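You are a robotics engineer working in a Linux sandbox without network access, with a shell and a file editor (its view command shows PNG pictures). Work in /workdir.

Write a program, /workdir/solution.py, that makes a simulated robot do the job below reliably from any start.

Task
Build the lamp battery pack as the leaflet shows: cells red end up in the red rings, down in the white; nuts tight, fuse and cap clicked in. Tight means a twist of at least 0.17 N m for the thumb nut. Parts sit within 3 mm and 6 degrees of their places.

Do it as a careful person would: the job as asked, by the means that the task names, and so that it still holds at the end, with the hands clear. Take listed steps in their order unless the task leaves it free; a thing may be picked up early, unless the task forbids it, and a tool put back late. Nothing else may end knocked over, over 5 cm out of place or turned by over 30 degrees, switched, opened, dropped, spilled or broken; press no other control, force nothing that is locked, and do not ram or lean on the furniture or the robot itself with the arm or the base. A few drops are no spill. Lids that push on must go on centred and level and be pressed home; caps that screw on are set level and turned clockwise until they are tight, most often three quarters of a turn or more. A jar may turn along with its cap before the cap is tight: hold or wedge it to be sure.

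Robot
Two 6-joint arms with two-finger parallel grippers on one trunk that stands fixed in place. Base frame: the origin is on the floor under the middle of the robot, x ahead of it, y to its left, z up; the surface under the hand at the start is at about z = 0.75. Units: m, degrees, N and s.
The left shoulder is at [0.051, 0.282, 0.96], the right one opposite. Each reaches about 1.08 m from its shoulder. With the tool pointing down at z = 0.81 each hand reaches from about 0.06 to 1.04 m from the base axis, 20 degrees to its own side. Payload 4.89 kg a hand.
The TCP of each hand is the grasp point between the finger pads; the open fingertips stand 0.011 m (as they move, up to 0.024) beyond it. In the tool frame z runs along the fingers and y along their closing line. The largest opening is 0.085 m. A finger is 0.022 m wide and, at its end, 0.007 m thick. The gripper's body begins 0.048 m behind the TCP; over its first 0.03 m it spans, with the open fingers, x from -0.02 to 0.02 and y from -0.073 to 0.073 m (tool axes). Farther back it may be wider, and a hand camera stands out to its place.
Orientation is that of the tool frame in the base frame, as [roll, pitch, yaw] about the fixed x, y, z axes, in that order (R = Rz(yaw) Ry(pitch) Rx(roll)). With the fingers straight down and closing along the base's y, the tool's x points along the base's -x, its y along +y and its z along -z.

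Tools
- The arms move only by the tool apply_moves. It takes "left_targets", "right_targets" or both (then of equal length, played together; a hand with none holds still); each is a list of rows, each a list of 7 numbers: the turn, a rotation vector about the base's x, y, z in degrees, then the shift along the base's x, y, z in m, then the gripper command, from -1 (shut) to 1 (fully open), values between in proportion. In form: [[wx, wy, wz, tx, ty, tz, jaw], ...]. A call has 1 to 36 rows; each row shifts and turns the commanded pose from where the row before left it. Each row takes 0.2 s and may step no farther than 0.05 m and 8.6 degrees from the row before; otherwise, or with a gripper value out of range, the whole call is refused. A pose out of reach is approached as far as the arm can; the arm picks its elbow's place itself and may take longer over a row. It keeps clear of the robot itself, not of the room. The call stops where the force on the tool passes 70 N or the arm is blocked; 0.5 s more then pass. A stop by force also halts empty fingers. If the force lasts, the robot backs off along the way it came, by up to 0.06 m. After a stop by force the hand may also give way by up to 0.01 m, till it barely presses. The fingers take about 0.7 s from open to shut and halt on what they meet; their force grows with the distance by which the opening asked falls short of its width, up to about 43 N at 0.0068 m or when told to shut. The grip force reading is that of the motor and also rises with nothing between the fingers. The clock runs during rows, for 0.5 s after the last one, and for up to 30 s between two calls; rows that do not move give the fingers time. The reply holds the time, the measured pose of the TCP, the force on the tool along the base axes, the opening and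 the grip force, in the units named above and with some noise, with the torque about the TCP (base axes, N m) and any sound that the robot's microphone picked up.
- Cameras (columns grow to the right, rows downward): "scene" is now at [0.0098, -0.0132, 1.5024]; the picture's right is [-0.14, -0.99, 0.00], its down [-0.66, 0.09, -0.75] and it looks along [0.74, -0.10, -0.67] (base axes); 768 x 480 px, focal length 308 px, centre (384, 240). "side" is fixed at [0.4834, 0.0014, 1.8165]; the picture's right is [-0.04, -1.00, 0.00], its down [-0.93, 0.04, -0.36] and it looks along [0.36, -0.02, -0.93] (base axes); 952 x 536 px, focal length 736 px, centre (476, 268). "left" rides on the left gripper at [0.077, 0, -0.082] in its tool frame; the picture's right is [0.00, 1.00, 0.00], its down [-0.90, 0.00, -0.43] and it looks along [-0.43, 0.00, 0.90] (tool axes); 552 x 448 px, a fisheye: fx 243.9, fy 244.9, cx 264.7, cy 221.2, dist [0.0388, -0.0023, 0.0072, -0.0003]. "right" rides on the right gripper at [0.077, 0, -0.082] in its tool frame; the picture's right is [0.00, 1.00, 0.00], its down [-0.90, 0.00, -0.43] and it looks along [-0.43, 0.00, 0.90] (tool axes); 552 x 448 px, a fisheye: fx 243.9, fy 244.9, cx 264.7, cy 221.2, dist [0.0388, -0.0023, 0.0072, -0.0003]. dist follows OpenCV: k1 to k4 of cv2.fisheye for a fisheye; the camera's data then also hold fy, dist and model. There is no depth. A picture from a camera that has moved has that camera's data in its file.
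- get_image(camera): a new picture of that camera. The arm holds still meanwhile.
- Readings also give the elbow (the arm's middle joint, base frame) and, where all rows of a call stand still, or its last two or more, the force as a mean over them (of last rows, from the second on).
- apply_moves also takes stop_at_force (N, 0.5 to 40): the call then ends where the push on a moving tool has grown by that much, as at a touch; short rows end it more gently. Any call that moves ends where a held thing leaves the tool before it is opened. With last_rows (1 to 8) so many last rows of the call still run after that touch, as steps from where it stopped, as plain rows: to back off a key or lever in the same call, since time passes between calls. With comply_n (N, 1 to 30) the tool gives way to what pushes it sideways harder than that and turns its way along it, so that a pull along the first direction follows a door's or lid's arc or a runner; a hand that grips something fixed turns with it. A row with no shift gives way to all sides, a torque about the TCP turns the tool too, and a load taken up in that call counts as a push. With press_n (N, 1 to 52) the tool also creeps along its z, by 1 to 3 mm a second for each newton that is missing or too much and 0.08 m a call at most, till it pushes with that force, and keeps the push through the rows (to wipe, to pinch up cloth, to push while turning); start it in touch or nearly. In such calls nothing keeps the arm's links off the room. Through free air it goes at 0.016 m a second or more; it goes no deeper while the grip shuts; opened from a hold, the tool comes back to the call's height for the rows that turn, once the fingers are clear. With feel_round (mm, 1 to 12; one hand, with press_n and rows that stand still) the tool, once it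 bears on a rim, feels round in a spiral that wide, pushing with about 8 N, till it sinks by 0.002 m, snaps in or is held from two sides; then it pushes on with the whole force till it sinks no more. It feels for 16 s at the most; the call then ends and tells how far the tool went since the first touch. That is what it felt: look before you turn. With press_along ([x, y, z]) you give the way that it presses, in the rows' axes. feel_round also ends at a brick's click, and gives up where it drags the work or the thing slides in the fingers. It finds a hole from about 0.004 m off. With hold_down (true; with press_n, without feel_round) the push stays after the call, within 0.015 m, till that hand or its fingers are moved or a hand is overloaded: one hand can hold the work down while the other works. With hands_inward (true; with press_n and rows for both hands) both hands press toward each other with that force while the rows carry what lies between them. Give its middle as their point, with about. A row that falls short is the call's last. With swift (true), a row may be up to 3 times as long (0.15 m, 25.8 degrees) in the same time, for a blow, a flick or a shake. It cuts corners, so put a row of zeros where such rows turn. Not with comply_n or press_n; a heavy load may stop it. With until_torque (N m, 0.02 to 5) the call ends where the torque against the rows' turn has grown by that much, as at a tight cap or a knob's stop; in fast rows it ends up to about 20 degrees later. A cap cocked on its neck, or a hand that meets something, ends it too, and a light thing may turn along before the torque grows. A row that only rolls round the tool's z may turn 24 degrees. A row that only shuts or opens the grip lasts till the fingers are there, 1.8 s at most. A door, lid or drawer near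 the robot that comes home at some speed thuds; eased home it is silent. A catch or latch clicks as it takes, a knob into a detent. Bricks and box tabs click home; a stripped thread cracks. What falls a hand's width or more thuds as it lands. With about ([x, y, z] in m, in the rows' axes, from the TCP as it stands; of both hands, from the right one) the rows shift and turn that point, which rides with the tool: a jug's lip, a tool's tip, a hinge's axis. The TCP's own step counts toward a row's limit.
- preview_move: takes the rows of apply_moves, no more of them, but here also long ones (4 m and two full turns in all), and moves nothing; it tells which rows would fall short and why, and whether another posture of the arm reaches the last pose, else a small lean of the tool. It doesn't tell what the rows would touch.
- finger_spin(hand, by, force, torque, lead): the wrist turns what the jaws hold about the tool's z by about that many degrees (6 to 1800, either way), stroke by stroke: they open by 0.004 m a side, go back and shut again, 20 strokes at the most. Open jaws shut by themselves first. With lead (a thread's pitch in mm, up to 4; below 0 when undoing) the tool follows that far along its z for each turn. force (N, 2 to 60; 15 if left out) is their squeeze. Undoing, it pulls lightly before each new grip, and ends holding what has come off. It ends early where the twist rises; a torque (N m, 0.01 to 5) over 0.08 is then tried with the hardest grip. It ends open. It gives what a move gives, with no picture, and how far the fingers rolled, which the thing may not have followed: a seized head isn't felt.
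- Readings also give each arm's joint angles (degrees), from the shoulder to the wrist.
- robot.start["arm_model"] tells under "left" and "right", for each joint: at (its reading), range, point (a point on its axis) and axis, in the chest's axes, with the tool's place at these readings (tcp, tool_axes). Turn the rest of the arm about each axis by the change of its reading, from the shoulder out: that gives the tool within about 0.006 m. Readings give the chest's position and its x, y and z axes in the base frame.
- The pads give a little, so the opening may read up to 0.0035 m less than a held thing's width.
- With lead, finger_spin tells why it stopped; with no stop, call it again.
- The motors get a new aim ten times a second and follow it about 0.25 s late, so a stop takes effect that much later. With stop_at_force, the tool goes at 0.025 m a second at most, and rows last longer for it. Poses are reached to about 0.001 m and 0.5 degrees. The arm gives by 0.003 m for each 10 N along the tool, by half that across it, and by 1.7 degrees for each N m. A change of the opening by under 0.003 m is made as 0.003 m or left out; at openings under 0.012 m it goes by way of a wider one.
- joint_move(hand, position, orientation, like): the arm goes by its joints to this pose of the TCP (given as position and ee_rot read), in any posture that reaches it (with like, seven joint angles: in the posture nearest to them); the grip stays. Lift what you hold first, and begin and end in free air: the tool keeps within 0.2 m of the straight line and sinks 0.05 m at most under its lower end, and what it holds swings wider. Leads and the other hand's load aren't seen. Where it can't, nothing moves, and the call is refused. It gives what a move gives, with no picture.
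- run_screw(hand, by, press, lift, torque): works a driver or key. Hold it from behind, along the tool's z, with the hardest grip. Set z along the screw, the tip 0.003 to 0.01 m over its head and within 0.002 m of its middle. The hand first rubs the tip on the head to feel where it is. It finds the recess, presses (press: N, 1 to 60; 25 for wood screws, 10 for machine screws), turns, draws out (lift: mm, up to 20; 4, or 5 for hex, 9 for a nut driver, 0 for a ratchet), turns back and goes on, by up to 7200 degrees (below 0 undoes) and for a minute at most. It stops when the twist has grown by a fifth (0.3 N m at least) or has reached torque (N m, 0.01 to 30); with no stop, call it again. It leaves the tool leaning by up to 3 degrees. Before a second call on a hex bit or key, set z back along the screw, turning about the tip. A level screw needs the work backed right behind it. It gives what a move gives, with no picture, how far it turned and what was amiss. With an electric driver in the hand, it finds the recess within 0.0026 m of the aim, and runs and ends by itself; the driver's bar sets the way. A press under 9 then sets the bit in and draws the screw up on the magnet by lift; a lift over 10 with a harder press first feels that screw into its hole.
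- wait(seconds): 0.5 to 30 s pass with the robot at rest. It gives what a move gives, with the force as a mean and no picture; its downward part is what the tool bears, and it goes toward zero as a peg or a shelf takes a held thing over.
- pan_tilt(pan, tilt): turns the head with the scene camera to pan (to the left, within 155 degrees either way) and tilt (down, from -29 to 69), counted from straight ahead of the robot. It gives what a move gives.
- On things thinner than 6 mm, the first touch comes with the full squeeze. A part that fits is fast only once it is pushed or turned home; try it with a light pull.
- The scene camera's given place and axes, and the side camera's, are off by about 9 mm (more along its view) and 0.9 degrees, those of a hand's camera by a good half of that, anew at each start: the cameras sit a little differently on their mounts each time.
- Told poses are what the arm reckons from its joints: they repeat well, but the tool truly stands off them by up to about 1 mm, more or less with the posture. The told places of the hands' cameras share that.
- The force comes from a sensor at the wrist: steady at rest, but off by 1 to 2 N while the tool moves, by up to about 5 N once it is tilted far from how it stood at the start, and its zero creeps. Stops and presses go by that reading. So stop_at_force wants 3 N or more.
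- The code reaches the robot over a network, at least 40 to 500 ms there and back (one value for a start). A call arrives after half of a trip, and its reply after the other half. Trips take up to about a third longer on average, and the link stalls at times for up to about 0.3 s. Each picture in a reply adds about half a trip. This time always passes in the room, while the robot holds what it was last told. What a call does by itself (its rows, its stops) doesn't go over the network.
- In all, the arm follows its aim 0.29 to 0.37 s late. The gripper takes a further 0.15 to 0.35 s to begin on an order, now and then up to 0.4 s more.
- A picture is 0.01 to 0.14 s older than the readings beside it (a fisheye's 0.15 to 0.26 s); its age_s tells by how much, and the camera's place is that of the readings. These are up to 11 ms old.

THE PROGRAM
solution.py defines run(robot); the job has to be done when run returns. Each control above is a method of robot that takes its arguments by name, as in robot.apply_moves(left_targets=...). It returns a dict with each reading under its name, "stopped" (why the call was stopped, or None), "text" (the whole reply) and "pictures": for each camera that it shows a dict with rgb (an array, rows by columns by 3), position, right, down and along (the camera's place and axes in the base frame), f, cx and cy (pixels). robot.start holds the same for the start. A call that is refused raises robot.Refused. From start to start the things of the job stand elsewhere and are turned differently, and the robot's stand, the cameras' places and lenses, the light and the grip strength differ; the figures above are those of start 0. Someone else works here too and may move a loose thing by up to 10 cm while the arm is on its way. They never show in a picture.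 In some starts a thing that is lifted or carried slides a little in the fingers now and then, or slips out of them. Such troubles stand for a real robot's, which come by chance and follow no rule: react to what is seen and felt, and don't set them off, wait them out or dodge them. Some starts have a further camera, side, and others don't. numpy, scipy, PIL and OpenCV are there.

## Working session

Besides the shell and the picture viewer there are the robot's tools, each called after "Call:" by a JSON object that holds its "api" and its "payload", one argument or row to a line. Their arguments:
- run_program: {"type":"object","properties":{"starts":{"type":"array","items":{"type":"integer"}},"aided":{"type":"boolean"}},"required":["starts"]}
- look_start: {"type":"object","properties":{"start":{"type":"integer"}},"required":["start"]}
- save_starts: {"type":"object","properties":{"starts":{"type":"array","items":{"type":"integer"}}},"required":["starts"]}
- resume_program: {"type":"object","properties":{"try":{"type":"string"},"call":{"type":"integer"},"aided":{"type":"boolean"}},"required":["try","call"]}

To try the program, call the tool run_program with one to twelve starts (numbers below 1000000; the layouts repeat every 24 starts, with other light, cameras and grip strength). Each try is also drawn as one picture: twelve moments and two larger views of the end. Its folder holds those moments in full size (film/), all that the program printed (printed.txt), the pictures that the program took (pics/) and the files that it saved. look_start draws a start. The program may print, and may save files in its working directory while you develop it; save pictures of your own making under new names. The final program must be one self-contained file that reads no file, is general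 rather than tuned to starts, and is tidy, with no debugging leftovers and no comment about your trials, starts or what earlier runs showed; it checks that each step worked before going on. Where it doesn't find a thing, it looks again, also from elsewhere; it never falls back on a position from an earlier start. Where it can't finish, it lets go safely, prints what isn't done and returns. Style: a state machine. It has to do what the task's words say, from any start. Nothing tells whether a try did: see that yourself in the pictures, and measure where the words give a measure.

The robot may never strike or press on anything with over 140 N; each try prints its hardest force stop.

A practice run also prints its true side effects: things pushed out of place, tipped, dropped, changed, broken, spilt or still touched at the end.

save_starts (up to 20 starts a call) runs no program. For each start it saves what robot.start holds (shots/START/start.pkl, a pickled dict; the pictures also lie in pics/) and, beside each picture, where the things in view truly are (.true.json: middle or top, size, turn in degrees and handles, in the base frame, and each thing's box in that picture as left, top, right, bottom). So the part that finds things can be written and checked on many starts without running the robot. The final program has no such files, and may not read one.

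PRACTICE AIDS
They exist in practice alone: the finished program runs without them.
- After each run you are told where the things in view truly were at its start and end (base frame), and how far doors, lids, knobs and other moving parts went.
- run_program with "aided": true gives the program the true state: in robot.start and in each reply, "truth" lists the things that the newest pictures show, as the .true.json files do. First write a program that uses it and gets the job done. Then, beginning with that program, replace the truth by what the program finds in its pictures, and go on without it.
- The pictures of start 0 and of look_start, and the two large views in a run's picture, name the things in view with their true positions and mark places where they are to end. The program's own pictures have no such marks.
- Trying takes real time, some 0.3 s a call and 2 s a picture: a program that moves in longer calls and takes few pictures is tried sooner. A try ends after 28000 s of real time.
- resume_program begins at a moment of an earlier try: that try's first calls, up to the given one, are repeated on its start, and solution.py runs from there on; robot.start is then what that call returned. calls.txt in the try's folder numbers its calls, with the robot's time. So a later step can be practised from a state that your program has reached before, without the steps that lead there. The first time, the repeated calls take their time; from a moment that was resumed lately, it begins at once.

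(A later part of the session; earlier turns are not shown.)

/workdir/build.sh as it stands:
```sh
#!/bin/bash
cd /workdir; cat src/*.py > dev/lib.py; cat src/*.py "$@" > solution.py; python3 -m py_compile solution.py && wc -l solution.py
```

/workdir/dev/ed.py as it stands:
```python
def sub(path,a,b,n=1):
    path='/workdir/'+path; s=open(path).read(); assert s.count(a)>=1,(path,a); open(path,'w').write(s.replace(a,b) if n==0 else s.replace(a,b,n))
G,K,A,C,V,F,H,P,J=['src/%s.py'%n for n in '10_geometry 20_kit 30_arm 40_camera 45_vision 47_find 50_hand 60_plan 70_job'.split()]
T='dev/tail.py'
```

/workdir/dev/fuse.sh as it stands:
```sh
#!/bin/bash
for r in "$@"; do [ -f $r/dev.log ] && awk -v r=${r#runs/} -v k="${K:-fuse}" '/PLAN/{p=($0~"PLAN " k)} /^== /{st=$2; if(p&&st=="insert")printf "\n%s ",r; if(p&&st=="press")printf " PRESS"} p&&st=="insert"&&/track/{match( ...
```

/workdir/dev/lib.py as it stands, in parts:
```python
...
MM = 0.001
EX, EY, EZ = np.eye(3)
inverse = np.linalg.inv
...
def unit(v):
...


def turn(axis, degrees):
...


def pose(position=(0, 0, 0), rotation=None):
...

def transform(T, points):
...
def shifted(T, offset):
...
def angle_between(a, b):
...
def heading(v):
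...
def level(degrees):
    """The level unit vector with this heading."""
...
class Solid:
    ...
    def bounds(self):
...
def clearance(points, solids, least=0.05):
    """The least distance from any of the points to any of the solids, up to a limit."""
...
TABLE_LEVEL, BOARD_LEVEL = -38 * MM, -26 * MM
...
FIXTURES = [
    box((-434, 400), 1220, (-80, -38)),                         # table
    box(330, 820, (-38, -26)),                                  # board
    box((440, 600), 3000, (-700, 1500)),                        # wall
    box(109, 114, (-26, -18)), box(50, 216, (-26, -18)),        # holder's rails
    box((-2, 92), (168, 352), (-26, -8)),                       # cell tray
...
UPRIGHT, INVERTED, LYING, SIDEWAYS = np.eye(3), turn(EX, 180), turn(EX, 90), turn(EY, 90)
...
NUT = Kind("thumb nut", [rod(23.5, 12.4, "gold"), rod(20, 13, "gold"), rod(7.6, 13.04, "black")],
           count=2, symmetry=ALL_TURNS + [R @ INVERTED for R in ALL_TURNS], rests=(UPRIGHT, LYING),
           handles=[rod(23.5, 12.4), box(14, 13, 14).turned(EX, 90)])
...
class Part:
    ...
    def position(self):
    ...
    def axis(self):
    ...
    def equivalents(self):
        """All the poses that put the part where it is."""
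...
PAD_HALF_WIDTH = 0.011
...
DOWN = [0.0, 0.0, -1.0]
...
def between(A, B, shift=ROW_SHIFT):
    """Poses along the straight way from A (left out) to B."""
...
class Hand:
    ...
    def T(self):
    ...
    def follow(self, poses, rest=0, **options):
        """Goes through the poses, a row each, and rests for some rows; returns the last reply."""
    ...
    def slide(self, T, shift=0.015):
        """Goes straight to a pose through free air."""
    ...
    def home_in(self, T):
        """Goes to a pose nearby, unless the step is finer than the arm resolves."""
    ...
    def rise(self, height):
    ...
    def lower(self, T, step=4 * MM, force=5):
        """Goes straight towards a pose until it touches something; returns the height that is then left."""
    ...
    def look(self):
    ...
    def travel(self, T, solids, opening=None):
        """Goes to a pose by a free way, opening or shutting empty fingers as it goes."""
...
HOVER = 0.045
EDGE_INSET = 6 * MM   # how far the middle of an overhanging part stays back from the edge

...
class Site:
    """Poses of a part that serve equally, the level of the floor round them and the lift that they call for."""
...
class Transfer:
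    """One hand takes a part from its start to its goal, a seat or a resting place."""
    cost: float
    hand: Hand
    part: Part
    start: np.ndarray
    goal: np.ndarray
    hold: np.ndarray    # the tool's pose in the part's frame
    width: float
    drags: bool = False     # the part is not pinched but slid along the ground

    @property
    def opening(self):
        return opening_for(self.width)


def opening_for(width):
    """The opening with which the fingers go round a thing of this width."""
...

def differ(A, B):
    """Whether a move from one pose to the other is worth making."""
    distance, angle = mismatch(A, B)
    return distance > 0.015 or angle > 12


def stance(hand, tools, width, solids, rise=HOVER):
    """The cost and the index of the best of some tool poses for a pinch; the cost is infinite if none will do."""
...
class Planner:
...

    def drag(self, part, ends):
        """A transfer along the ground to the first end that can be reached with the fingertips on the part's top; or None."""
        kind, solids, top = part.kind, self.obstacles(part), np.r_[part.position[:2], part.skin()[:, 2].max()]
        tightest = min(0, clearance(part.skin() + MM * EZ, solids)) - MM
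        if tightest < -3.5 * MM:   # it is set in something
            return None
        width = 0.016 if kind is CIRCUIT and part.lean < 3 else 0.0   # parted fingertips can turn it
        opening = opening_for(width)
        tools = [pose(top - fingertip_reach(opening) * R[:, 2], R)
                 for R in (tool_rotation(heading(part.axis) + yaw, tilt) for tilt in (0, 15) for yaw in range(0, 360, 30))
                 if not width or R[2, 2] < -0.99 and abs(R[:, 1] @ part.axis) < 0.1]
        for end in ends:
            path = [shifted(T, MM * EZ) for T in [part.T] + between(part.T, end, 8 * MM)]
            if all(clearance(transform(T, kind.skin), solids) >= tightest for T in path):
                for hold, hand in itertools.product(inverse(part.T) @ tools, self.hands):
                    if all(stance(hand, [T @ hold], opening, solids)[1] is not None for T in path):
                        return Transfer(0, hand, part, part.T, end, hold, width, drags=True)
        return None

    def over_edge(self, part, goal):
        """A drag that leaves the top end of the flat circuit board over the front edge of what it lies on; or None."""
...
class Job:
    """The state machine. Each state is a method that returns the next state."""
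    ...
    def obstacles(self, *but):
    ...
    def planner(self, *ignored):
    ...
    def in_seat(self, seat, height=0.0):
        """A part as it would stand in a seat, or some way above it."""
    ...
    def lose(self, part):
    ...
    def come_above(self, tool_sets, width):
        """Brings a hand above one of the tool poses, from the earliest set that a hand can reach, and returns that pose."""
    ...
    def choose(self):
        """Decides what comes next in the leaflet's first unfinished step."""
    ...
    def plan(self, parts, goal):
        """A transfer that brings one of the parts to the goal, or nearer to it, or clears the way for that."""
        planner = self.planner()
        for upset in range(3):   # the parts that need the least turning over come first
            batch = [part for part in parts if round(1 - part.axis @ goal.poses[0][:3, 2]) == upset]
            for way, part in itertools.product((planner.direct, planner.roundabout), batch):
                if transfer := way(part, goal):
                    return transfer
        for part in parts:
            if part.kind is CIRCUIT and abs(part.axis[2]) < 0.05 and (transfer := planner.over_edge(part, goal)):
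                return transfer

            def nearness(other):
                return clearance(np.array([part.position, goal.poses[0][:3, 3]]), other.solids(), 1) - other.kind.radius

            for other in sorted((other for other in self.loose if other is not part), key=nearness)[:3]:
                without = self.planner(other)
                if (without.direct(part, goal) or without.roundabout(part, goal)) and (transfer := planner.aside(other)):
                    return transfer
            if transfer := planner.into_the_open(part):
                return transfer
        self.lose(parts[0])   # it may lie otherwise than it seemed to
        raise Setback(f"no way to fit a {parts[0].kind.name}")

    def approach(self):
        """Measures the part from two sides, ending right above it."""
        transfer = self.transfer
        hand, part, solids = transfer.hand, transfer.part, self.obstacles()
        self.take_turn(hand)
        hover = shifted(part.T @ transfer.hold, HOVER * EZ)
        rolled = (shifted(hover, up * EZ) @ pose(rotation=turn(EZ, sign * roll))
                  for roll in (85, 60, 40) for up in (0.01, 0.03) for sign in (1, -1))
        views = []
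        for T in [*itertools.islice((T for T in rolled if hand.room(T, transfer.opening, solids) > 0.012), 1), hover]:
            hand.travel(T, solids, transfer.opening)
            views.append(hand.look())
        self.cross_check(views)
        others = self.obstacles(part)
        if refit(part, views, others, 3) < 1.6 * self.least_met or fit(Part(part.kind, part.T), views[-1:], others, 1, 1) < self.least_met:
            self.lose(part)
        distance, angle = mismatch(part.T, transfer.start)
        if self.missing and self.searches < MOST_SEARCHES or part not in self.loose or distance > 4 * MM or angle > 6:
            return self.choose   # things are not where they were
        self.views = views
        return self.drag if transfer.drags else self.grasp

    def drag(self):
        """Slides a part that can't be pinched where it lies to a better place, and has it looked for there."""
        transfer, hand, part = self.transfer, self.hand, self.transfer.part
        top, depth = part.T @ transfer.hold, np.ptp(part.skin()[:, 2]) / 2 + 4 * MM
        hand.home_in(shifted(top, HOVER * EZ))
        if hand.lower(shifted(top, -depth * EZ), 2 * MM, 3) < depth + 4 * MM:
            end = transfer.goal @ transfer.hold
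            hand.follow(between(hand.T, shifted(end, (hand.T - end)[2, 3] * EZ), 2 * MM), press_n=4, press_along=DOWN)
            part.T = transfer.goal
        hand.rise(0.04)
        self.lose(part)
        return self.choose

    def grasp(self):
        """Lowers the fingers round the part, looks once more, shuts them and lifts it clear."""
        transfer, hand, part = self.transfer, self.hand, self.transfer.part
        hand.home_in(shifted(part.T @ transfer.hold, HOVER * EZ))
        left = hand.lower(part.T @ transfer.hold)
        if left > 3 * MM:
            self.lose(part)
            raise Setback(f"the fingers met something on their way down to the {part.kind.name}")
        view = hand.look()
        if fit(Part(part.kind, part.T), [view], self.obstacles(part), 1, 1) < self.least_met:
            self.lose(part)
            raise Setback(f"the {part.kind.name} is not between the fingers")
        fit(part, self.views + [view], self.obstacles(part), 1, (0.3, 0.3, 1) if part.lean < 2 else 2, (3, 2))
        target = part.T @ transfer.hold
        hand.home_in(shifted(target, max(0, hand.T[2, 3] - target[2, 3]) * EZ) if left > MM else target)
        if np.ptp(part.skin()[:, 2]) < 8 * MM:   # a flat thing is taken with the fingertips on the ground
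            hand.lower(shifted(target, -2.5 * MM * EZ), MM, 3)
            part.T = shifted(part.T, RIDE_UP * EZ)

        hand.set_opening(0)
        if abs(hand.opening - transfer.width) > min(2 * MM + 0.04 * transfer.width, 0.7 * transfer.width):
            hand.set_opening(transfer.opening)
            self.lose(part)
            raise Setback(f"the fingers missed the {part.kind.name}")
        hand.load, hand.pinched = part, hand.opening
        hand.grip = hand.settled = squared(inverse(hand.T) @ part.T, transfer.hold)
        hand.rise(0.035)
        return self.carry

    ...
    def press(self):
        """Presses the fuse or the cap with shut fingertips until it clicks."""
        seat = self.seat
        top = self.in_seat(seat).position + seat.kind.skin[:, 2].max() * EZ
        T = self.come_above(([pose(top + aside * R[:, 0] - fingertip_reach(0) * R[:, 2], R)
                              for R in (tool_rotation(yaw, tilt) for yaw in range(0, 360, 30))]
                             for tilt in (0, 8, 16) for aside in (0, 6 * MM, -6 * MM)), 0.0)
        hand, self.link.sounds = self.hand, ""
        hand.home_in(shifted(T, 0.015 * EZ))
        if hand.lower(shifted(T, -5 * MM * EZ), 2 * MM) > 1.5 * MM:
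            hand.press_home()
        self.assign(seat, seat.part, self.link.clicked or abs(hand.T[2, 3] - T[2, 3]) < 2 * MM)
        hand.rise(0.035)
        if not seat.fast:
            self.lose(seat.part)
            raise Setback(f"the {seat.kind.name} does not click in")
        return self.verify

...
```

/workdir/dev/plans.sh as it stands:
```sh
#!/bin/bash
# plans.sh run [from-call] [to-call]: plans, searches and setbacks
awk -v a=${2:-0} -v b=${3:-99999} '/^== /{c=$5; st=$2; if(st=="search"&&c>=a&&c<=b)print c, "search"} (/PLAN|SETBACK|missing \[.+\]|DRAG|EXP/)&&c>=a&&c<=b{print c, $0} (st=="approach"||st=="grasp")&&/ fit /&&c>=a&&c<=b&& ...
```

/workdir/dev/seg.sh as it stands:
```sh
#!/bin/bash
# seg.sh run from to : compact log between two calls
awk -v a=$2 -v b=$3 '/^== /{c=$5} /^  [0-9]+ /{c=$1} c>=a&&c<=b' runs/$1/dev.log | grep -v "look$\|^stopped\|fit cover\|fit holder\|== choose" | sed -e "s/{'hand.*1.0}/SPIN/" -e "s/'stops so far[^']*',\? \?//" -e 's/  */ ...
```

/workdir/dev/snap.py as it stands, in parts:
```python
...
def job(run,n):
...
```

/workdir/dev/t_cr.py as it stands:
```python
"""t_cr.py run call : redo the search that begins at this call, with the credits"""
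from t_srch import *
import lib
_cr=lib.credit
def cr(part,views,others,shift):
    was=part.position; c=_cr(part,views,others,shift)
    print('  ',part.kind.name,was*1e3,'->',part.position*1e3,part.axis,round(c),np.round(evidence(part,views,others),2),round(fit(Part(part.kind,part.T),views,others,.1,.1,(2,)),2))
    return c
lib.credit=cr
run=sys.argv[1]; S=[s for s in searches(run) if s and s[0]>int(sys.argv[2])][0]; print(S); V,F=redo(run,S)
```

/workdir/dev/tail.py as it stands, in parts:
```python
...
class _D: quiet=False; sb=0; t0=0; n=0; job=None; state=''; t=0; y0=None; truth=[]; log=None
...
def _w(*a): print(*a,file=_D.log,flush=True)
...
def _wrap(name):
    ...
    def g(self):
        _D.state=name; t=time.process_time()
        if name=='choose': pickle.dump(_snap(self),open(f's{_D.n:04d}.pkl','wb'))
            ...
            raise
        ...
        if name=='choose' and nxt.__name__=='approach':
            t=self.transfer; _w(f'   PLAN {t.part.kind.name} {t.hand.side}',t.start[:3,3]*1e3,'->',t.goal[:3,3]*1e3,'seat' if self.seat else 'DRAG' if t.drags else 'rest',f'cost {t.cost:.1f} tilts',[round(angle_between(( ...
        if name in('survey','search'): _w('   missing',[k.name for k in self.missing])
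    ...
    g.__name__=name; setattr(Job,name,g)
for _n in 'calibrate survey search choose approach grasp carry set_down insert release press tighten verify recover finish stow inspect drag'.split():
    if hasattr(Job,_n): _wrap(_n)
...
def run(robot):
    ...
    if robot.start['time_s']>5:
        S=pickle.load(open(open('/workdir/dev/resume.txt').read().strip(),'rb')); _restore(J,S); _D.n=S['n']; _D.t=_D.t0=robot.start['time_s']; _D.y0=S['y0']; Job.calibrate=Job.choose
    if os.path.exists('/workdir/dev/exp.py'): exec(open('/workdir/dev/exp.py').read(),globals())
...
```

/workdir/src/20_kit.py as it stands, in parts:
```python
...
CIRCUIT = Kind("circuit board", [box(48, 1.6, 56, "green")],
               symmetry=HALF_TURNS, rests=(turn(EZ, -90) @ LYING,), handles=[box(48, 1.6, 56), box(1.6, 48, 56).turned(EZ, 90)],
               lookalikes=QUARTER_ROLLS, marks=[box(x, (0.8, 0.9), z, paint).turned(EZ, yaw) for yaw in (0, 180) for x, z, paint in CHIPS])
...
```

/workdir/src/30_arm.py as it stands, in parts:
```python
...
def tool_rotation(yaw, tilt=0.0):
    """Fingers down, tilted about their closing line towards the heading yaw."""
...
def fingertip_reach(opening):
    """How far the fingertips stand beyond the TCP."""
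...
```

View /tmp/vv.png

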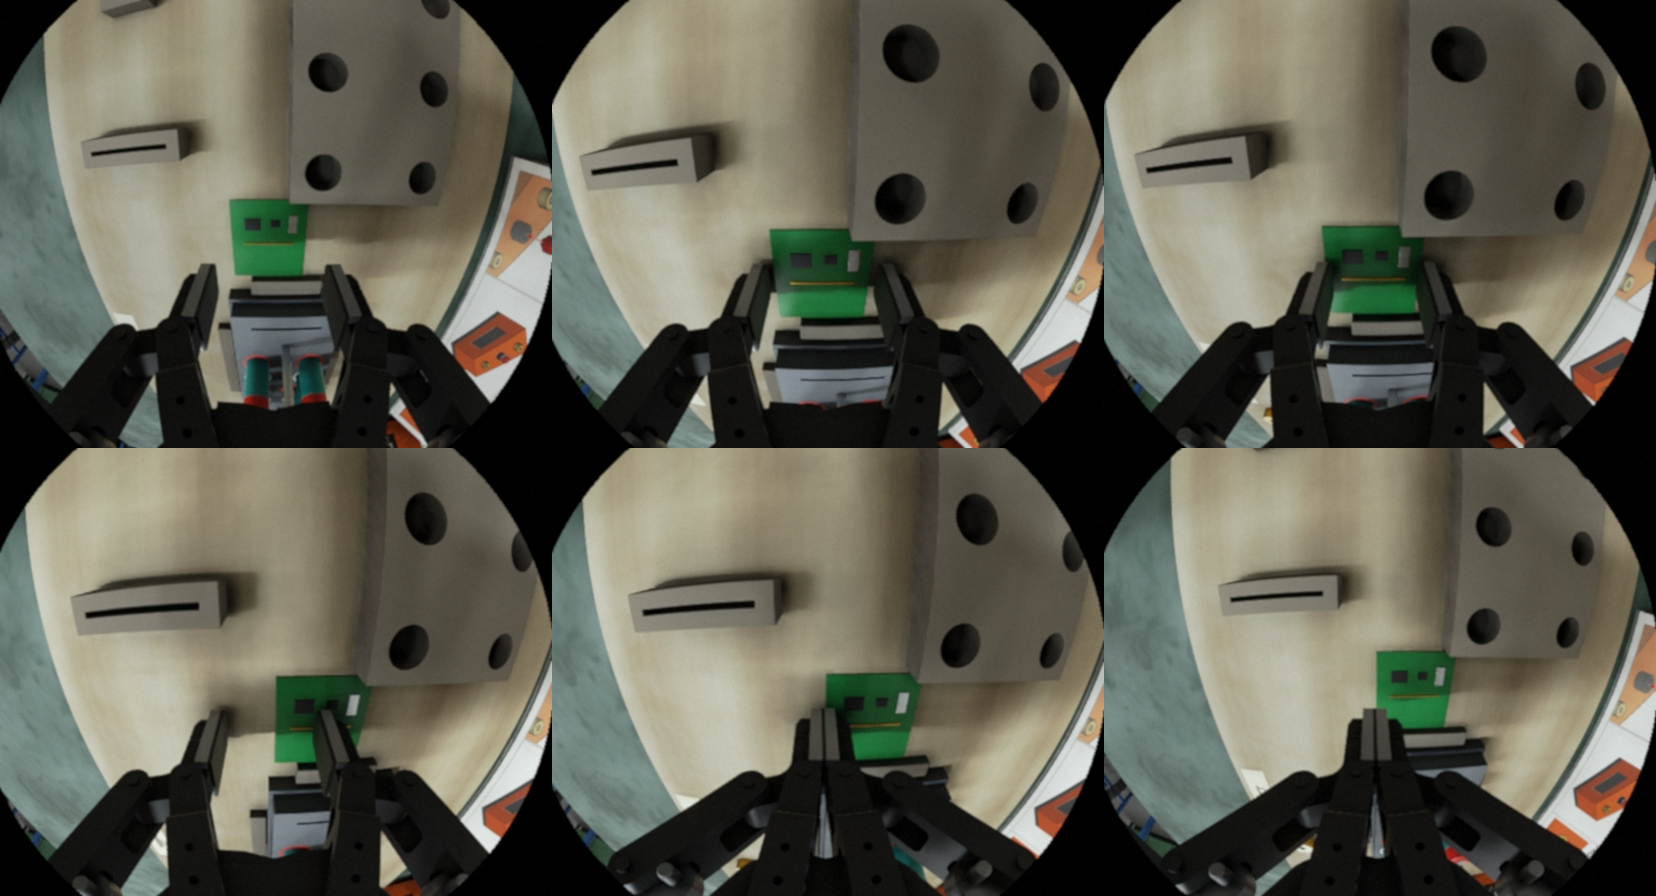

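```bash
cd /workdir && cat > dev/exp.py <<'E'
def _exp(self):
    part=[p for p in self.loose if p.kind is CIRCUIT][0]; hand=self.hand=self.hands[0]; _D.state='exp'
    def where():
        hand.look()
        for t in _D.truth:
            if t['name']=='circuit board':
                c=np.array(t['centre'])-[0.84,_D.y0,0.788]; _w('   TRUE',c*1e3,t['yaw'],t['tilt']); part.T=pose(c,part.T[:3,:3])
    def push(yaw,opening,off,way,**k):
        R=tool_rotation(yaw); T=pose(part.position+off-fingertip_reach(opening)*R[:,2],R)
        hand.travel(shifted(T,0.03*EZ),self.obstacles(),opening); where()
        hand.lower(shifted(T,-5*MM*EZ),MM,3)
        hand.follow(between(hand.T,shifted(hand.T,way),2*MM),**k); hand.rise(0.03); where()
    push(90,0.056,0*EX,-0.025*EX,press_n=3,press_along=DOWN)
    push(90,0.056,0*EX,-0.025*EX)
    push(180,0.0,0.04*EX,-0.03*EX,press_n=3,press_along=DOWN)
    push(90,0.0,0.036*EX,-0.03*EX,press_n=3,press_along=DOWN)
Job.calibrate=_exp
E
```

```text
(no output)
```

Call:
{"api": "resume_program", "payload": {
  "try": "017_start8",
  "call": 261,
  "aided": true
}}

```text
start 8: the program ran to its end; ended at 654 s after 26 calls; force stops 0; side effects: none; picture: runs/020_start8/film.png
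truly, at the start (base frame, m): battery cell middle [0.939, 0.146, 0.794], turned 88.0 degrees; battery cell middle [0.915, 0.225, 0.798], turned -90.0 degrees; battery cell middle [0.979, 0.254, 0.794], turned 66.0 degrees; battery cell middle [0.915, 0.325, 0.798], turned -90.0 degrees; battery cell middle [0.825, 0.176, 0.794], turned -164.0 degrees; battery cell middle [0.855, 0.225, 0.798], turned -90.0 degrees; battery cell middle [0.827, 0.312, 0.794], turned -47.0 degrees; battery cell middle [0.855, 0.275, 0.798], turned -90.0 degrees; circuit board middle [0.75, 0.191, 0.794], turned -90.0 degrees; contact plate middle [0.75, -0.23, 0.779], turned -90.0 degrees; pack cover middle [1.004, -0.304, 0.81], turned -178.0 degrees; plug fuse middle [0.655, 0.394, 0.753], turned 158.0 degrees; thumb nut middle [0.72, -0.08, 0.768], turned -20.0 degrees; thumb nut middle [0.837, -0.262, 0.768], turned 33.0 degrees; socket cap middle [0.75, 0.35, 0.777], turned -90.0 degrees; cell holder middle [0.84, -0.01, 0.814], turned -90.0 degrees
truly, at the end (base frame, m): battery cell middle [0.819, -0.022, 0.8], turned 88.0 degrees; battery cell middle [0.819, -0.046, 0.8], turned 180.0 degrees; battery cell middle [0.861, -0.022, 0.8], turned 21.0 degrees; battery cell middle [0.861, -0.046, 0.8], turned 180.0 degrees; battery cell middle [0.819, 0.026, 0.8], turned -119.0 degrees; battery cell middle [0.819, 0.002, 0.8], turned -179.0 degrees; battery cell middle [0.861, 0.026, 0.8], turned -77.0 degrees; battery cell middle [0.861, 0.002, 0.8], turned 180.0 degrees; circuit board middle [0.799, 0.127, 0.763], turned -1.0 degrees; contact plate middle [0.75, -0.23, 0.779], turned -90.0 degrees; pack cover middle [1.004, -0.304, 0.81], turned -178.0 degrees; plug fuse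 middle [0.655, 0.394, 0.753], turned 158.0 degrees; thumb nut middle [0.72, -0.08, 0.768], turned -20.0 degrees; thumb nut middle [0.837, -0.262, 0.768], turned 33.0 degrees; socket cap middle [0.75, 0.35, 0.777], turned -90.0 degrees; battery project board middle [0.84, -0.01, 0.765], turned -90.0 degrees
```

```bash
cd /workdir && grep -v "look$" runs/020_start8/dev.log | cut -c1-150
```

```text
  262 t580 l rows15  [-12.9 136.8  24.2] F [ 0.1 -0.9  0.4] w56.4  
   TRUE [-13. 136. -25.] 0.0 90
  264 t587 l rows36 {'sf': 3} [-13.  136.7  -5.3] F [ 0.4 -0.3  1.5] w56.4  ['TOUCH 32']
  265 t590 l rows13 {'press_n': 3} [-37.4 137.3  -4.3] F [ 2.8 -0.7  3.7] w56.7  
  266 t592 l rows5  [-37.8 136.7  25.4] F [ 0.5 -0.6  0.6] w56.4  
   TRUE [-15. 136. -25.] -1.0 90
  268 t594 l rows8  [-15.1 135.6  24.5] F [ 0.3 -0.7  0.5] w56.4  
   TRUE [-15. 136. -25.] -1.0 90
  270 t602 l rows35 {'sf': 3} [-14.7 136.   -5.6] F [ 0.5 -0.8  0.9] w56.4  ['TOUCH 33']
  271 t605 l rows13  [-39.  135.5  -4.4] F [ 1.2 -0.5  2.8] w56.7  
  272 t607 l rows5  [-39.9 135.5  24.7] F [ 0.3 -1.1  0.5] w56.4  
   TRUE [-15. 136. -25.] -1.0 90
  274 t615 l rows36  [ 17.9 135.2 109.6] F [ 0.4 -0.8  0.5] w0.0  
  275 t618 l rows12  [ 25.6 136.1  28.8] F [-0.5 -1.   1.3] w0.0  
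   TRUE [-15. 136. -25.] -1.0 90
  277 t625 l rows35 {'sf': 3} [ 25.7 135.7  -1.3] F [ 0.3 -0.7  1.5] w0.0  ['TOUCH 32']
  278 t629 l rows15 {'press_n': 3} [ -4.8 135.8  -1.3] F [ 2.5 -0.2  4.5] w0.0  
  279 t631 l rows5  [ -4.5 135.7  27.8] F [ 0.  -0.7  0.9] w0.0  
   TRUE [-40. 137. -25.] -1.0 90
  281 t639 l rows36  [ -4.7 135.5  29.2] F [-0.6 -0.3  0.7] w0.0  
  282 t641 l rows5  [ -4.7 135.5  29.2] F [ 0.1 -0.6  0.5] w0.0  
   TRUE [-40. 137. -25.] -1.0 90
  284 t648 l rows36 {'sf': 3} [ -4.5 136.   -1.6] F [-0.5 -0.5  1.8] w0.0  ['TOUCH 34']
  285 t652 l rows15 {'press_n': 3} [-34.3 135.3   0.1] F [ 2.  -0.3  3.4] w0.0  
  286 t654 l rows5  [-35.2 135.4  29.5] F [ 0.1 -0.9  1. ] w0.0  
   TRUE [-41. 137. -25.] -1.0 90
cpu 1.278217068
```

```bash
cd /workdir/dev && rm exp.py && python3 - <<'E'
from ed import *
s=open('/workdir/'+P).read()
i=s.index('    def drag(self, part, ends):')
s=s[:i]+'''    def slide(self, part, end, tools, width):
        """A transfer along the ground with the fingertips in one of the tool poses; None where the way is not free."""
        solids, opening = self.obstacles(part), opening_for(width)
        tightest = min(0, clearance(part.skin() + MM * EZ, solids)) - MM
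        path = [shifted(T, MM * EZ) for T in [part.T] + between(part.T, end, 8 * MM)]
        if tightest > -3.5 * MM and all(clearance(transform(T, part.kind.skin), solids) >= tightest for T in path):
            for hold, hand in itertools.product(inverse(part.T) @ tools, self.hands):
                if all(stance(hand, [T @ hold], opening, solids)[1] is not None for T in path):
                    return Transfer(0, hand, part, part.T, end, hold, width, slides=True)
        return None

    def push(self, part, ways):
        """A push from behind along the first of the ways that is free, or None.

        Only the narrow sides of the fingertips catch the thin circuit board; parted, they keep it straight.
        """
        skin, thin = part.skin(), part.kind is CIRCUIT
        width, stances = (PARTED, [(0, 0), (180, 0)]) if thin else (0.0, [(yaw, tilt) for tilt in (0, 20) for yaw in (0, 180, 90, 270)])
        for way in ways:
            behind = part.position + unit(way) * (((skin - part.position) @ unit(way)).min() - PAD_HALF_WIDTH - 3 * MM)
            tools = [fingertips_at(np.r_[behind[:2], skin[:, 2].min() + (1 + tilt / 5) * MM], heading(way) + yaw, tilt, width)
                     for yaw, tilt in stances]
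            if transfer := self.slide(part, shifted(part.T, way), tools, width):
                return transfer
        return None

    def off_the_board(self, part):
        """A push over the wooden board's front edge onto the free table, or None."""
        depth = part.position[0] - FIXTURES[1].bounds[0][0] + part.kind.radius + 0.01
        ways = (depth * np.array([-1, slant, 0]) for slant in sorted(np.linspace(-1.5, 1.5, 13), key=abs))
        dropped = part.skin() + (TABLE_LEVEL - BOARD_LEVEL) * EZ
        return self.push(part, (way for way in ways if clearance(dropped + way, self.obstacles(part)[2:]) > 0.015))

    def over_the_edge(self, part, goal):
        """A drag, fingertips on top, that leaves the flat circuit board's top end over the table's edge; or None."""
        table, R = FIXTURES[0], turn(EZ, 180 - heading(part.axis)) @ part.T[:3, :3]
        tools = [fingertips_at(part.position + MM * EZ, heading(part.axis) + yaw, 0, PARTED) for yaw in (0, 180)]
        for aside in sorted(np.arange(-0.3, 0.31, 0.02), key=abs):
            end = pose((table.bounds[0][0] + EDGE_INSET, part.position[1] + aside, part.position[2]), R)
            site = Site(Part(part.kind, end).equivalents(), table.bounds[0][2])
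            if differ(end, part.T) and abs(end[1, 3]) < table.half[1] - 0.04 and self.transfer(part, site, goal) \\
                    and (transfer := self.slide(part, end, tools, PARTED)):
                return transfer
        return None

    def into_the_open(self, part):
        """A push to a place with more room round it, or None."""
        skin, solids = part.skin(), self.obstacles(part)[2:]

        def merit(way):
            off_edge = np.abs(np.abs(part.position + way)[:2] - FIXTURES[1].half[:2]).min() - part.kind.radius
            whim = 0.01 * self.chance * self.random.random()
            return min(clearance(skin + way, solids, 0.04), 0.03 + off_edge) - 0.1 * (np.linalg.norm(way) + way[0]) + whim

        ways = [level(yaw) * length for yaw in range(0, 360, 30) for length in (0.025, 0.05, 0.08)]
        return self.push(part, sorted(ways, key=merit, reverse=True))
'''
open('/workdir/'+P,'w').write(s)
sub(P,'''    drags: bool = False     # the part is not pinched but slid along the ground''','''    slides: bool = False    # the part is not pinched but slid along the ground''')
sub(P,'''EDGE_INSET =''','''PARTED = 0.016        # the width that the fingertips are set to for sliding a broad thing
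EDGE_INSET =''')
sub(P,'''def differ(A, B):''','''def fingertips_at(point, yaw, tilt, width):
    """The tool's pose with the fingertips, opened for this width, at a point."""
    R = tool_rotation(yaw, tilt)
    return pose(point - fingertip_reach(opening_for(width)) * R[:, 2], R)


def differ(A, B):''')
sub(J,'''            if part.kind is CIRCUIT and abs(part.axis[2]) < 0.05 and (transfer := planner.over_edge(part, goal)):
                return transfer
''','''            if part.kind is CIRCUIT and part.lean < 3 and abs(part.axis[2]) < 0.5:   # too flat for a pinch
                on_table = part.position[2] < BOARD_LEVEL - 3 * MM
                if transfer := planner.over_the_edge(part, goal) if on_table else planner.off_the_board(part):
                    return transfer
''')
sub(J,'return self.drag if transfer.drags else self.grasp','return self.slide if transfer.slides else self.grasp')
s=open('/workdir/'+J).read()
i=s.index('    def drag(self):'); j=s.index('    def grasp(self):')
s=s[:i]+'''    def slide(self):
        """Slides a part that can't be pinched where it lies to a better place, and has it looked for there."""
        transfer, hand, part = self.transfer, self.hand, self.transfer.part
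        start, end = part.T @ transfer.hold, transfer.goal @ transfer.hold
        hand.home_in(shifted(start, HOVER * EZ))
        left = hand.lower(shifted(start, -6 * MM * EZ), 2 * MM, 3)
        if left < 9 * MM:
            if left > MM:   # the fingertips bear on something
                hand.follow(between(hand.T, shifted(end, (hand.T - end)[2, 3] * EZ), 2 * MM), press_n=4, press_along=DOWN)
            else:
                hand.follow([start] + between(start, end), stop_at_force=8)
            part.T = transfer.goal
        hand.rise(0.04)
        self.lose(part)
        return self.choose

'''+s[j:]
open('/workdir/'+J,'w').write(s)
sub(J,'''        T = self.come_above(([pose(top + aside * R[:, 0] - fingertip_reach(0) * R[:, 2], R)
                              for R in (tool_rotation(yaw, tilt) for yaw in range(0, 360, 30))]
                             for tilt in (0, 8, 16) for aside in (0, 6 * MM, -6 * MM)), 0.0)
''','''        T = self.come_above(([fingertips_at(top + aside * level(yaw), yaw, tilt, 0.0) for yaw in range(0, 360, 30)]
                             for tilt in (0, 8, 16) for aside in (0, -6 * MM, 6 * MM)), 0.0)
''')
sub(T,"'DRAG' if t.drags","'DRAG' if t.slides"); sub(T,'inspect drag','inspect slide')
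sub('dev/t_plan.py','t.drags','t.slides')
E
cd .. && ./build.sh dev/tail.py && cd dev && export OMP_NUM_THREADS=1 OPENBLAS_NUM_THREADS=1 && python3 names.py lib.py; cat > t_tmp.py <<'E'
from snap import *
def show(J):
    t0=time.time(); J.inspected=True
    try: st=J.choose()
    except Setback as e: print('  FAIL',e); return
    t=J.transfer; print('  ',st.__name__,t.part.kind.name,t.hand.side,t.start[:3,3]*1e3,'->',t.goal[:3,3]*1e3,t.goal[:3,2],'slides' if t.slides else 'seat' if J.seat else 'rest',[round(angle_between((T@t.hold)[:3,2],-EZ)) for T in (t.start,t.goal)],'%.1fs'%(time.time()-t0)); return t
J=job('017_start8',261); t=show(J)
t.part.T=shifted(t.goal,-0.012*EZ); t=show(J)
t.part.T=t.goal; t=show(J)
J=job('018_start24',441); J.loose=[p for p in J.loose if p.kind is not NUT]; seat=[s for s in J.seats if s.kind is NUT and not s.part][0]
J.loose.append(Part(NUT,J.in_seat(seat).T@pose(rotation=INVERTED),True)); t=show(J); t.part.T=t.goal; t=show(J)
E
python3 t_tmp.py; time python3 t_plan.py 0 9 12 21 | cut -c1-250
```

```text
2073 solution.py
undefined x top
undefined y top
undefined angle top
undefined yaw top
undefined z top
undefined paint top
undefined R top
stored only set()
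   approach circuit board left [-13.32 136.29 -25.72] -> [-211.89  136.29  -25.72] [-0.01  1.   -0.  ] slides [0, 0] 0.9s
   approach circuit board right [-211.89  136.29  -37.72] -> [-428.    136.29  -37.72] [-1.  0. -0.] slides [0, 0] 0.4s
   approach circuit board left [-428.    136.29  -37.72] -> [ 0.63 80.16 11.89] [-0.  0.  1.] seat [38, 53] 0.1s
   approach thumb nut right [ 0.13 60.52 71.99] -> [-240.     59.39  -26.25] [ 0. -1.  0.] rest [60, 30] 2.6s
   approach thumb nut left [-240.     59.39  -26.25] -> [ 0.13 60.52 77.99] [ 0. -0.  1.] seat [60, 30] 0.3s
0 y-6 6s R0>0 L0>0 L15>15 L8>8 L8>8 L15>15 L15>15 L30>30 boaL15>15 fusR60>30w19(7.1) plaR0>0 covR0>0 nutR0>0 nutR19>38 capL8>8(6.6)
9 y-11 7s L8>8 R23>23 L23>23 L38>53(6.3) L15>15 L23>23 R23>23 L30>30 boaL15>15 fusR53>38w19(7.6) plaR0>0 covR0>0 nutR0>0 nutR47>45(7.4) capL15>15(6.7)
12 y-11 12s L8>8 L15>15 R33>8*0(3.6) L60>30 L23>23*0(4.6) R60>30 L15>15 L23>23 R23>23 L30>30 boaL15>15 covR0>0*1 fusR0>0*0w19(9.6) fusR60>30w19(6.9) plaR0>0 covR0>0 nutR0>0 nutR0>0 capL15>15(6.7)
21 y-11 6s L23>23 R0>0 L15>15 R38>38 L15>15 L23>23 R23>23 L30>30 boaL15>15 fusR8>8*0w19(11.9) fusR60>30w19(6.8) plaR0>0 covR0>0 nutR0>0 nutR0>0 capL15>15(6.7)
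real	0m32.742s
user	0m32.462s
sys	0m0.272s
```

Call:
{"api": "resume_program", "payload": {
  "try": "017_start8",
  "call": 261,
  "aided": true
}}

```text
start 8: the program ran to its end; ended at 1503 s after 315 calls; force stops 0; side effects: none; picture: runs/021_start8/film.png
truly, at the start (base frame, m): battery cell middle [0.939, 0.146, 0.794], turned 88.0 degrees; battery cell middle [0.915, 0.225, 0.798], turned -90.0 degrees; battery cell middle [0.979, 0.254, 0.794], turned 66.0 degrees; battery cell middle [0.915, 0.325, 0.798], turned -90.0 degrees; battery cell middle [0.825, 0.176, 0.794], turned -164.0 degrees; battery cell middle [0.855, 0.225, 0.798], turned -90.0 degrees; battery cell middle [0.827, 0.312, 0.794], turned -47.0 degrees; battery cell middle [0.855, 0.275, 0.798], turned -90.0 degrees; circuit board middle [0.75, 0.191, 0.794], turned -90.0 degrees; contact plate middle [0.75, -0.23, 0.779], turned -90.0 degrees; pack cover middle [1.004, -0.304, 0.81], turned -178.0 degrees; plug fuse middle [0.655, 0.394, 0.753], turned 158.0 degrees; thumb nut middle [0.72, -0.08, 0.768], turned -20.0 degrees; thumb nut middle [0.837, -0.262, 0.768], turned 33.0 degrees; socket cap middle [0.75, 0.35, 0.777], turned -90.0 degrees; cell holder middle [0.84, -0.01, 0.814], turned -90.0 degrees
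truly, at the end (base frame, m): battery cell middle [0.819, -0.022, 0.8], turned 88.0 degrees; battery cell middle [0.819, -0.046, 0.8], turned 180.0 degrees; battery cell middle [0.861, -0.022, 0.8], turned 21.0 degrees; battery cell middle [0.861, -0.046, 0.8], turned 180.0 degrees; battery cell middle [0.819, 0.026, 0.8], turned -119.0 degrees; battery cell middle [0.819, 0.002, 0.8], turned -179.0 degrees; battery cell middle [0.861, 0.026, 0.8], turned -77.0 degrees; battery cell middle [0.861, 0.002, 0.8], turned 180.0 degrees; circuit board middle [0.827, 0.126, 0.763], turned 0.0 degrees; contact plate middle [0.75, -0.23, 0.779], turned -90.0 degrees; pack cover middle [1.004, -0.304, 0.81], turned -178.0 degrees; plug fuse middle [0.655, 0.394, 0.753], turned 158.0 degrees; thumb nut middle [0.72, -0.08, 0.768], turned -20.0 degrees; thumb nut middle [0.837, -0.262, 0.768], turned 33.0 degrees; socket cap middle [0.75, 0.35, 0.777], turned -90.0 degrees
Not done: circuit board, fuse, contact plate, cover, thumb nut, thumb nut, socket cap
```

```bash
cd /workdir && dev/plans.sh 021_start8 | cut -c1-130; dev/fuse.sh runs/021_start8; K=socket dev/fuse.sh runs/021_start8; ls runs/018_start24/s039*.pkl runs/018_start31/s058*.pkl runs/018_start35/s051*.pkl; echo /workdir/runs/018_start24/s0390.pkl > dev/resume.txt
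```

```text
261 PLAN circuit board left [-13 136 -25] -> [-211 136 -25] DRAG cost 0 tilts [0, 0] camera 0 hold [38 -23 -0]
266 search
277 PLAN circuit board left [-13 136 -26. ] -> [-211 136 -26. ] DRAG cost 0 tilts [0, 0] camera 0 hold [38 -23 -0]
282 search
282 missing [circuit board]
293 search
293 missing [circuit board]
337 PLAN circuit board left [-12 136 -26] -> [-211 136 -26] DRAG cost 0 tilts [0, 0] camera 0 hold [38 -23 -0]
344 search
355 PLAN circuit board left [-13 136 -25] -> [-211 136 -25] DRAG cost 0 tilts [0, 0] camera 0 hold [38 -23 -0]
360 search
371 PLAN circuit board left [-13 136 -25] -> [-211 136 -25] DRAG cost 0 tilts [0, 0] camera 0 hold [38 -24. -0]
376 search
387 PLAN circuit board left [-13 136 -25] -> [-211 136 -25] DRAG cost 0 tilts [0, 0] camera 0 hold [38 -23 -0]
392 search
403 PLAN circuit board left [-13 136 -26. ] -> [-211 136 -26. ] DRAG cost 0 tilts [0, 0] camera 0 hold [38 -23 -0]
408 search
419 PLAN circuit board left [-13 136 -25] -> [-211 136 -25] DRAG cost 0 tilts [0, 0] camera 0 hold [38 -23 -0]
424 search
435 PLAN circuit board left [-13 136 -26] -> [-211 136 -26] DRAG cost 0 tilts [0, 0] camera 0 hold [38 -23 -0]
440 search
451 PLAN circuit board left [-13 136 -25] -> [-211 136 -25] DRAG cost 0 tilts [0, 0] camera 0 hold [38 -23 -0]
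456 search
467 PLAN circuit board left [-13 136 -25] -> [-211 136 -25] DRAG cost 0 tilts [0, 0] camera 0 hold [38 -23 -0]
472 search
483 PLAN circuit board left [-13 136 -26. ] -> [-211 136 -26. ] DRAG cost 0 tilts [0, 0] camera 0 hold [38 -23 -0]
488 search
499 PLAN circuit board left [-13 136 -25] -> [-211 136 -25] DRAG cost 0 tilts [0, 0] camera 0 hold [38 -23 -0]
504 search
515 PLAN circuit board left [-13 136 -25] -> [-211 136 -25] DRAG cost 0 tilts [0, 0] camera 0 hold [38 -23 -0]
520 search
520 missing [circuit board]
531 search
531 missing [circuit board]


runs/018_start24/s0390.pkl
runs/018_start31/s0585.pkl
runs/018_start31/s0587.pkl
runs/018_start35/s0513.pkl
runs/018_start35/s0515.pkl
runs/018_start35/s0517.pkl
```

```bash
cd /workdir && W=150 dev/seg.sh 021_start8 261 267; cd dev; python3 vv.py 021_start8 circuit 264 266 2>&1 | tail -1; ls ../runs/021_start8/v026*
```

```text
 PLAN circuit board left [-13.3 136.3 -25.7] -> [-211.9 136.3 -25.7] DRAG cost 0.0 tilts [0, 0] camera 0 hold [38.2 -23.7 -0.3]
== approach
 262 r14 [25.2 136.8 52.7] F [0.4 -1.1 1.1] w25.5 
 264 r36 [25. 136.3 52.7] F [0.2 -0.6 0.6] w25.5 
 265 r6 [25. 136.4 43.6] F [0.1 -0.2 -0.1] w25.5 
 fit circuit board met 0.68 [-13.4 136.7 -25.2] mv [-0. 0.4 -0. ] [-0.1 0.1 0.1] err [-0.4 0.7 -0.2] tt 90 yaw 0.0
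 fit circuit board met 0.73 [-13.5 137.2 -25.8] mv [-0.1 0.9 -0.1] [-0.9 1. 0.4] err [-0.5 1.2 -0.8] tt 90 yaw 0.0
 fit circuit board met 0.65 [-13.5 137.2 -26.1] mv [-0.1 0.1 -0.2] [0. -0.1 -0. ] err [-0.5 1.2 -1.1] tt 90 yaw 0.0
 fit circuit board met 0.00 [-13.4 136.7 -25.2] mv [0. 0. 0.] [0. 0. 0.] err [-0.4 0.7 -0.2] tt 90 yaw 0.0
== search
 267 r13 [0.3 145.9 130.2] F [0.1 -0.8 0.6] w25.5 
FileNotFoundError: [Errno 2] No such file or directory: '/workdir/runs/021_start8/v0264.pkl'
../runs/021_start8/v0263.pkl
../runs/021_start8/v0266.pkl
../runs/021_start8/v0269.pkl
```

View /tmp/vv.png

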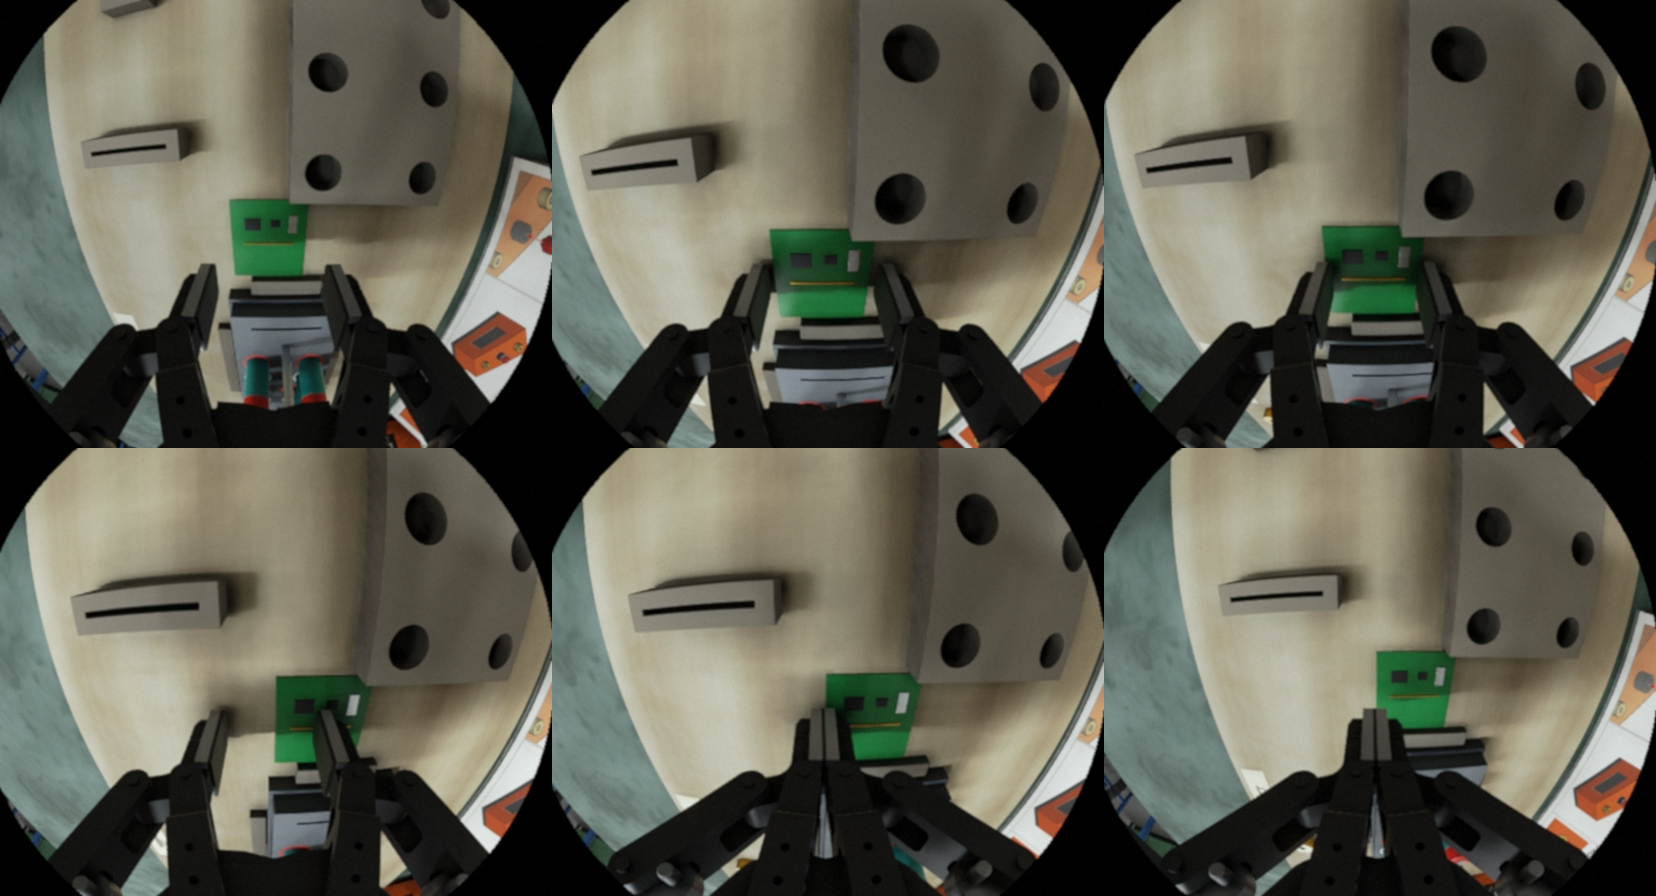

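```bash
cd /workdir/dev && export OMP_NUM_THREADS=1 OPENBLAS_NUM_THREADS=1; python3 t_cr.py 021_start8 282 | cut -c1-150; python3 vv.py 021_start8 raw 266 285 287 289 291 293
```

```text
[285, 287, 289, 291, 293]
   circuit board [-17.83 138.96 -24.52] -> [-13.56 136.27 -26.17] [-0.01  1.   -0.  ] 0 [4745.58    0.79] 0.9
   circuit board [-17.83 138.96 -24.52] -> [-13.56 136.27 -26.17] [-0.01  1.   -0.  ] 0 [4745.58    0.79] 0.9
   circuit board [-17.83 138.96 -24.52] -> [-13.56 136.27 -26.17] [ 0.01 -1.    0.  ] 0 [3759.98    0.74] 0.9
   circuit board [-17.83 138.96 -24.52] -> [-13.56 136.27 -26.17] [ 0.01 -1.    0.  ] 0 [3759.98    0.74] 0.9
   circuit board [-17.6  134.14   0.31] -> [-15.84 135.42  -2.14] [-0.48 -0.23  0.84] 0 [851.01   0.72] 0.12
   circuit board [-17.6  134.14   0.31] -> [-15.85 135.42  -2.05] [ 0.48  0.24 -0.84] 0 [749.67   0.71] 0.12
   circuit board [-29.94 133.83   5.36] -> [-27.26 132.54  -5.01] [-0. -0. -1.] 0 [851.2    0.66] 0.07
   circuit board [-29.94 133.83   5.36] -> [-27.25 132.54  -5.01] [0. 0. 1.] 0 [839.77   0.66] 0.07
   circuit board [-21.27 134.98   5.02] -> [-13.55 136.28 -25.89] [ 0.01 -1.    0.  ] 3403 [3741.42    0.74] 0.9
   circuit board [-21.27 134.98   5.02] -> [-13.55 136.28 -25.89] [-0.01  1.   -0.  ] 4305 [4733.85    0.79] 0.9
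   circuit board [-21.12 132.29   0.7 ] -> [-17.1  135.88  -4.28] [-0.53 -0.3   0.79] 222 [1229.83    0.74] 0.28
   circuit board [-21.77 135.6    2.75] -> [-18.76 138.63  -4.48] [-0.55 -0.24  0.8 ] 0 [1091.04    0.73] 0.22
   circuit board [-13.55 136.28 -25.89] -> [-15.99 140.97 -25.64] [ 1. -0. -0.] 0 [1576.02    0.62] 0.37
   circuit board [-13.55 136.28 -25.89] -> [-13.56 136.27 -26.18] [ 0.01 -1.    0.  ] 0 [3762.86    0.74] 0.9
   circuit board [-13.55 136.28 -25.89] -> [-15.97 140.98 -25.65] [-1.  0.  0.] 0 [1496.01    0.61] 0.36
021_start8 285 ['circuit board'] 8s [('circuit board', array([-13.6 , 136.28, -25.99]), array([-0.01,  1.  , -0.  ]), 0, np.float64(0.89))]
```

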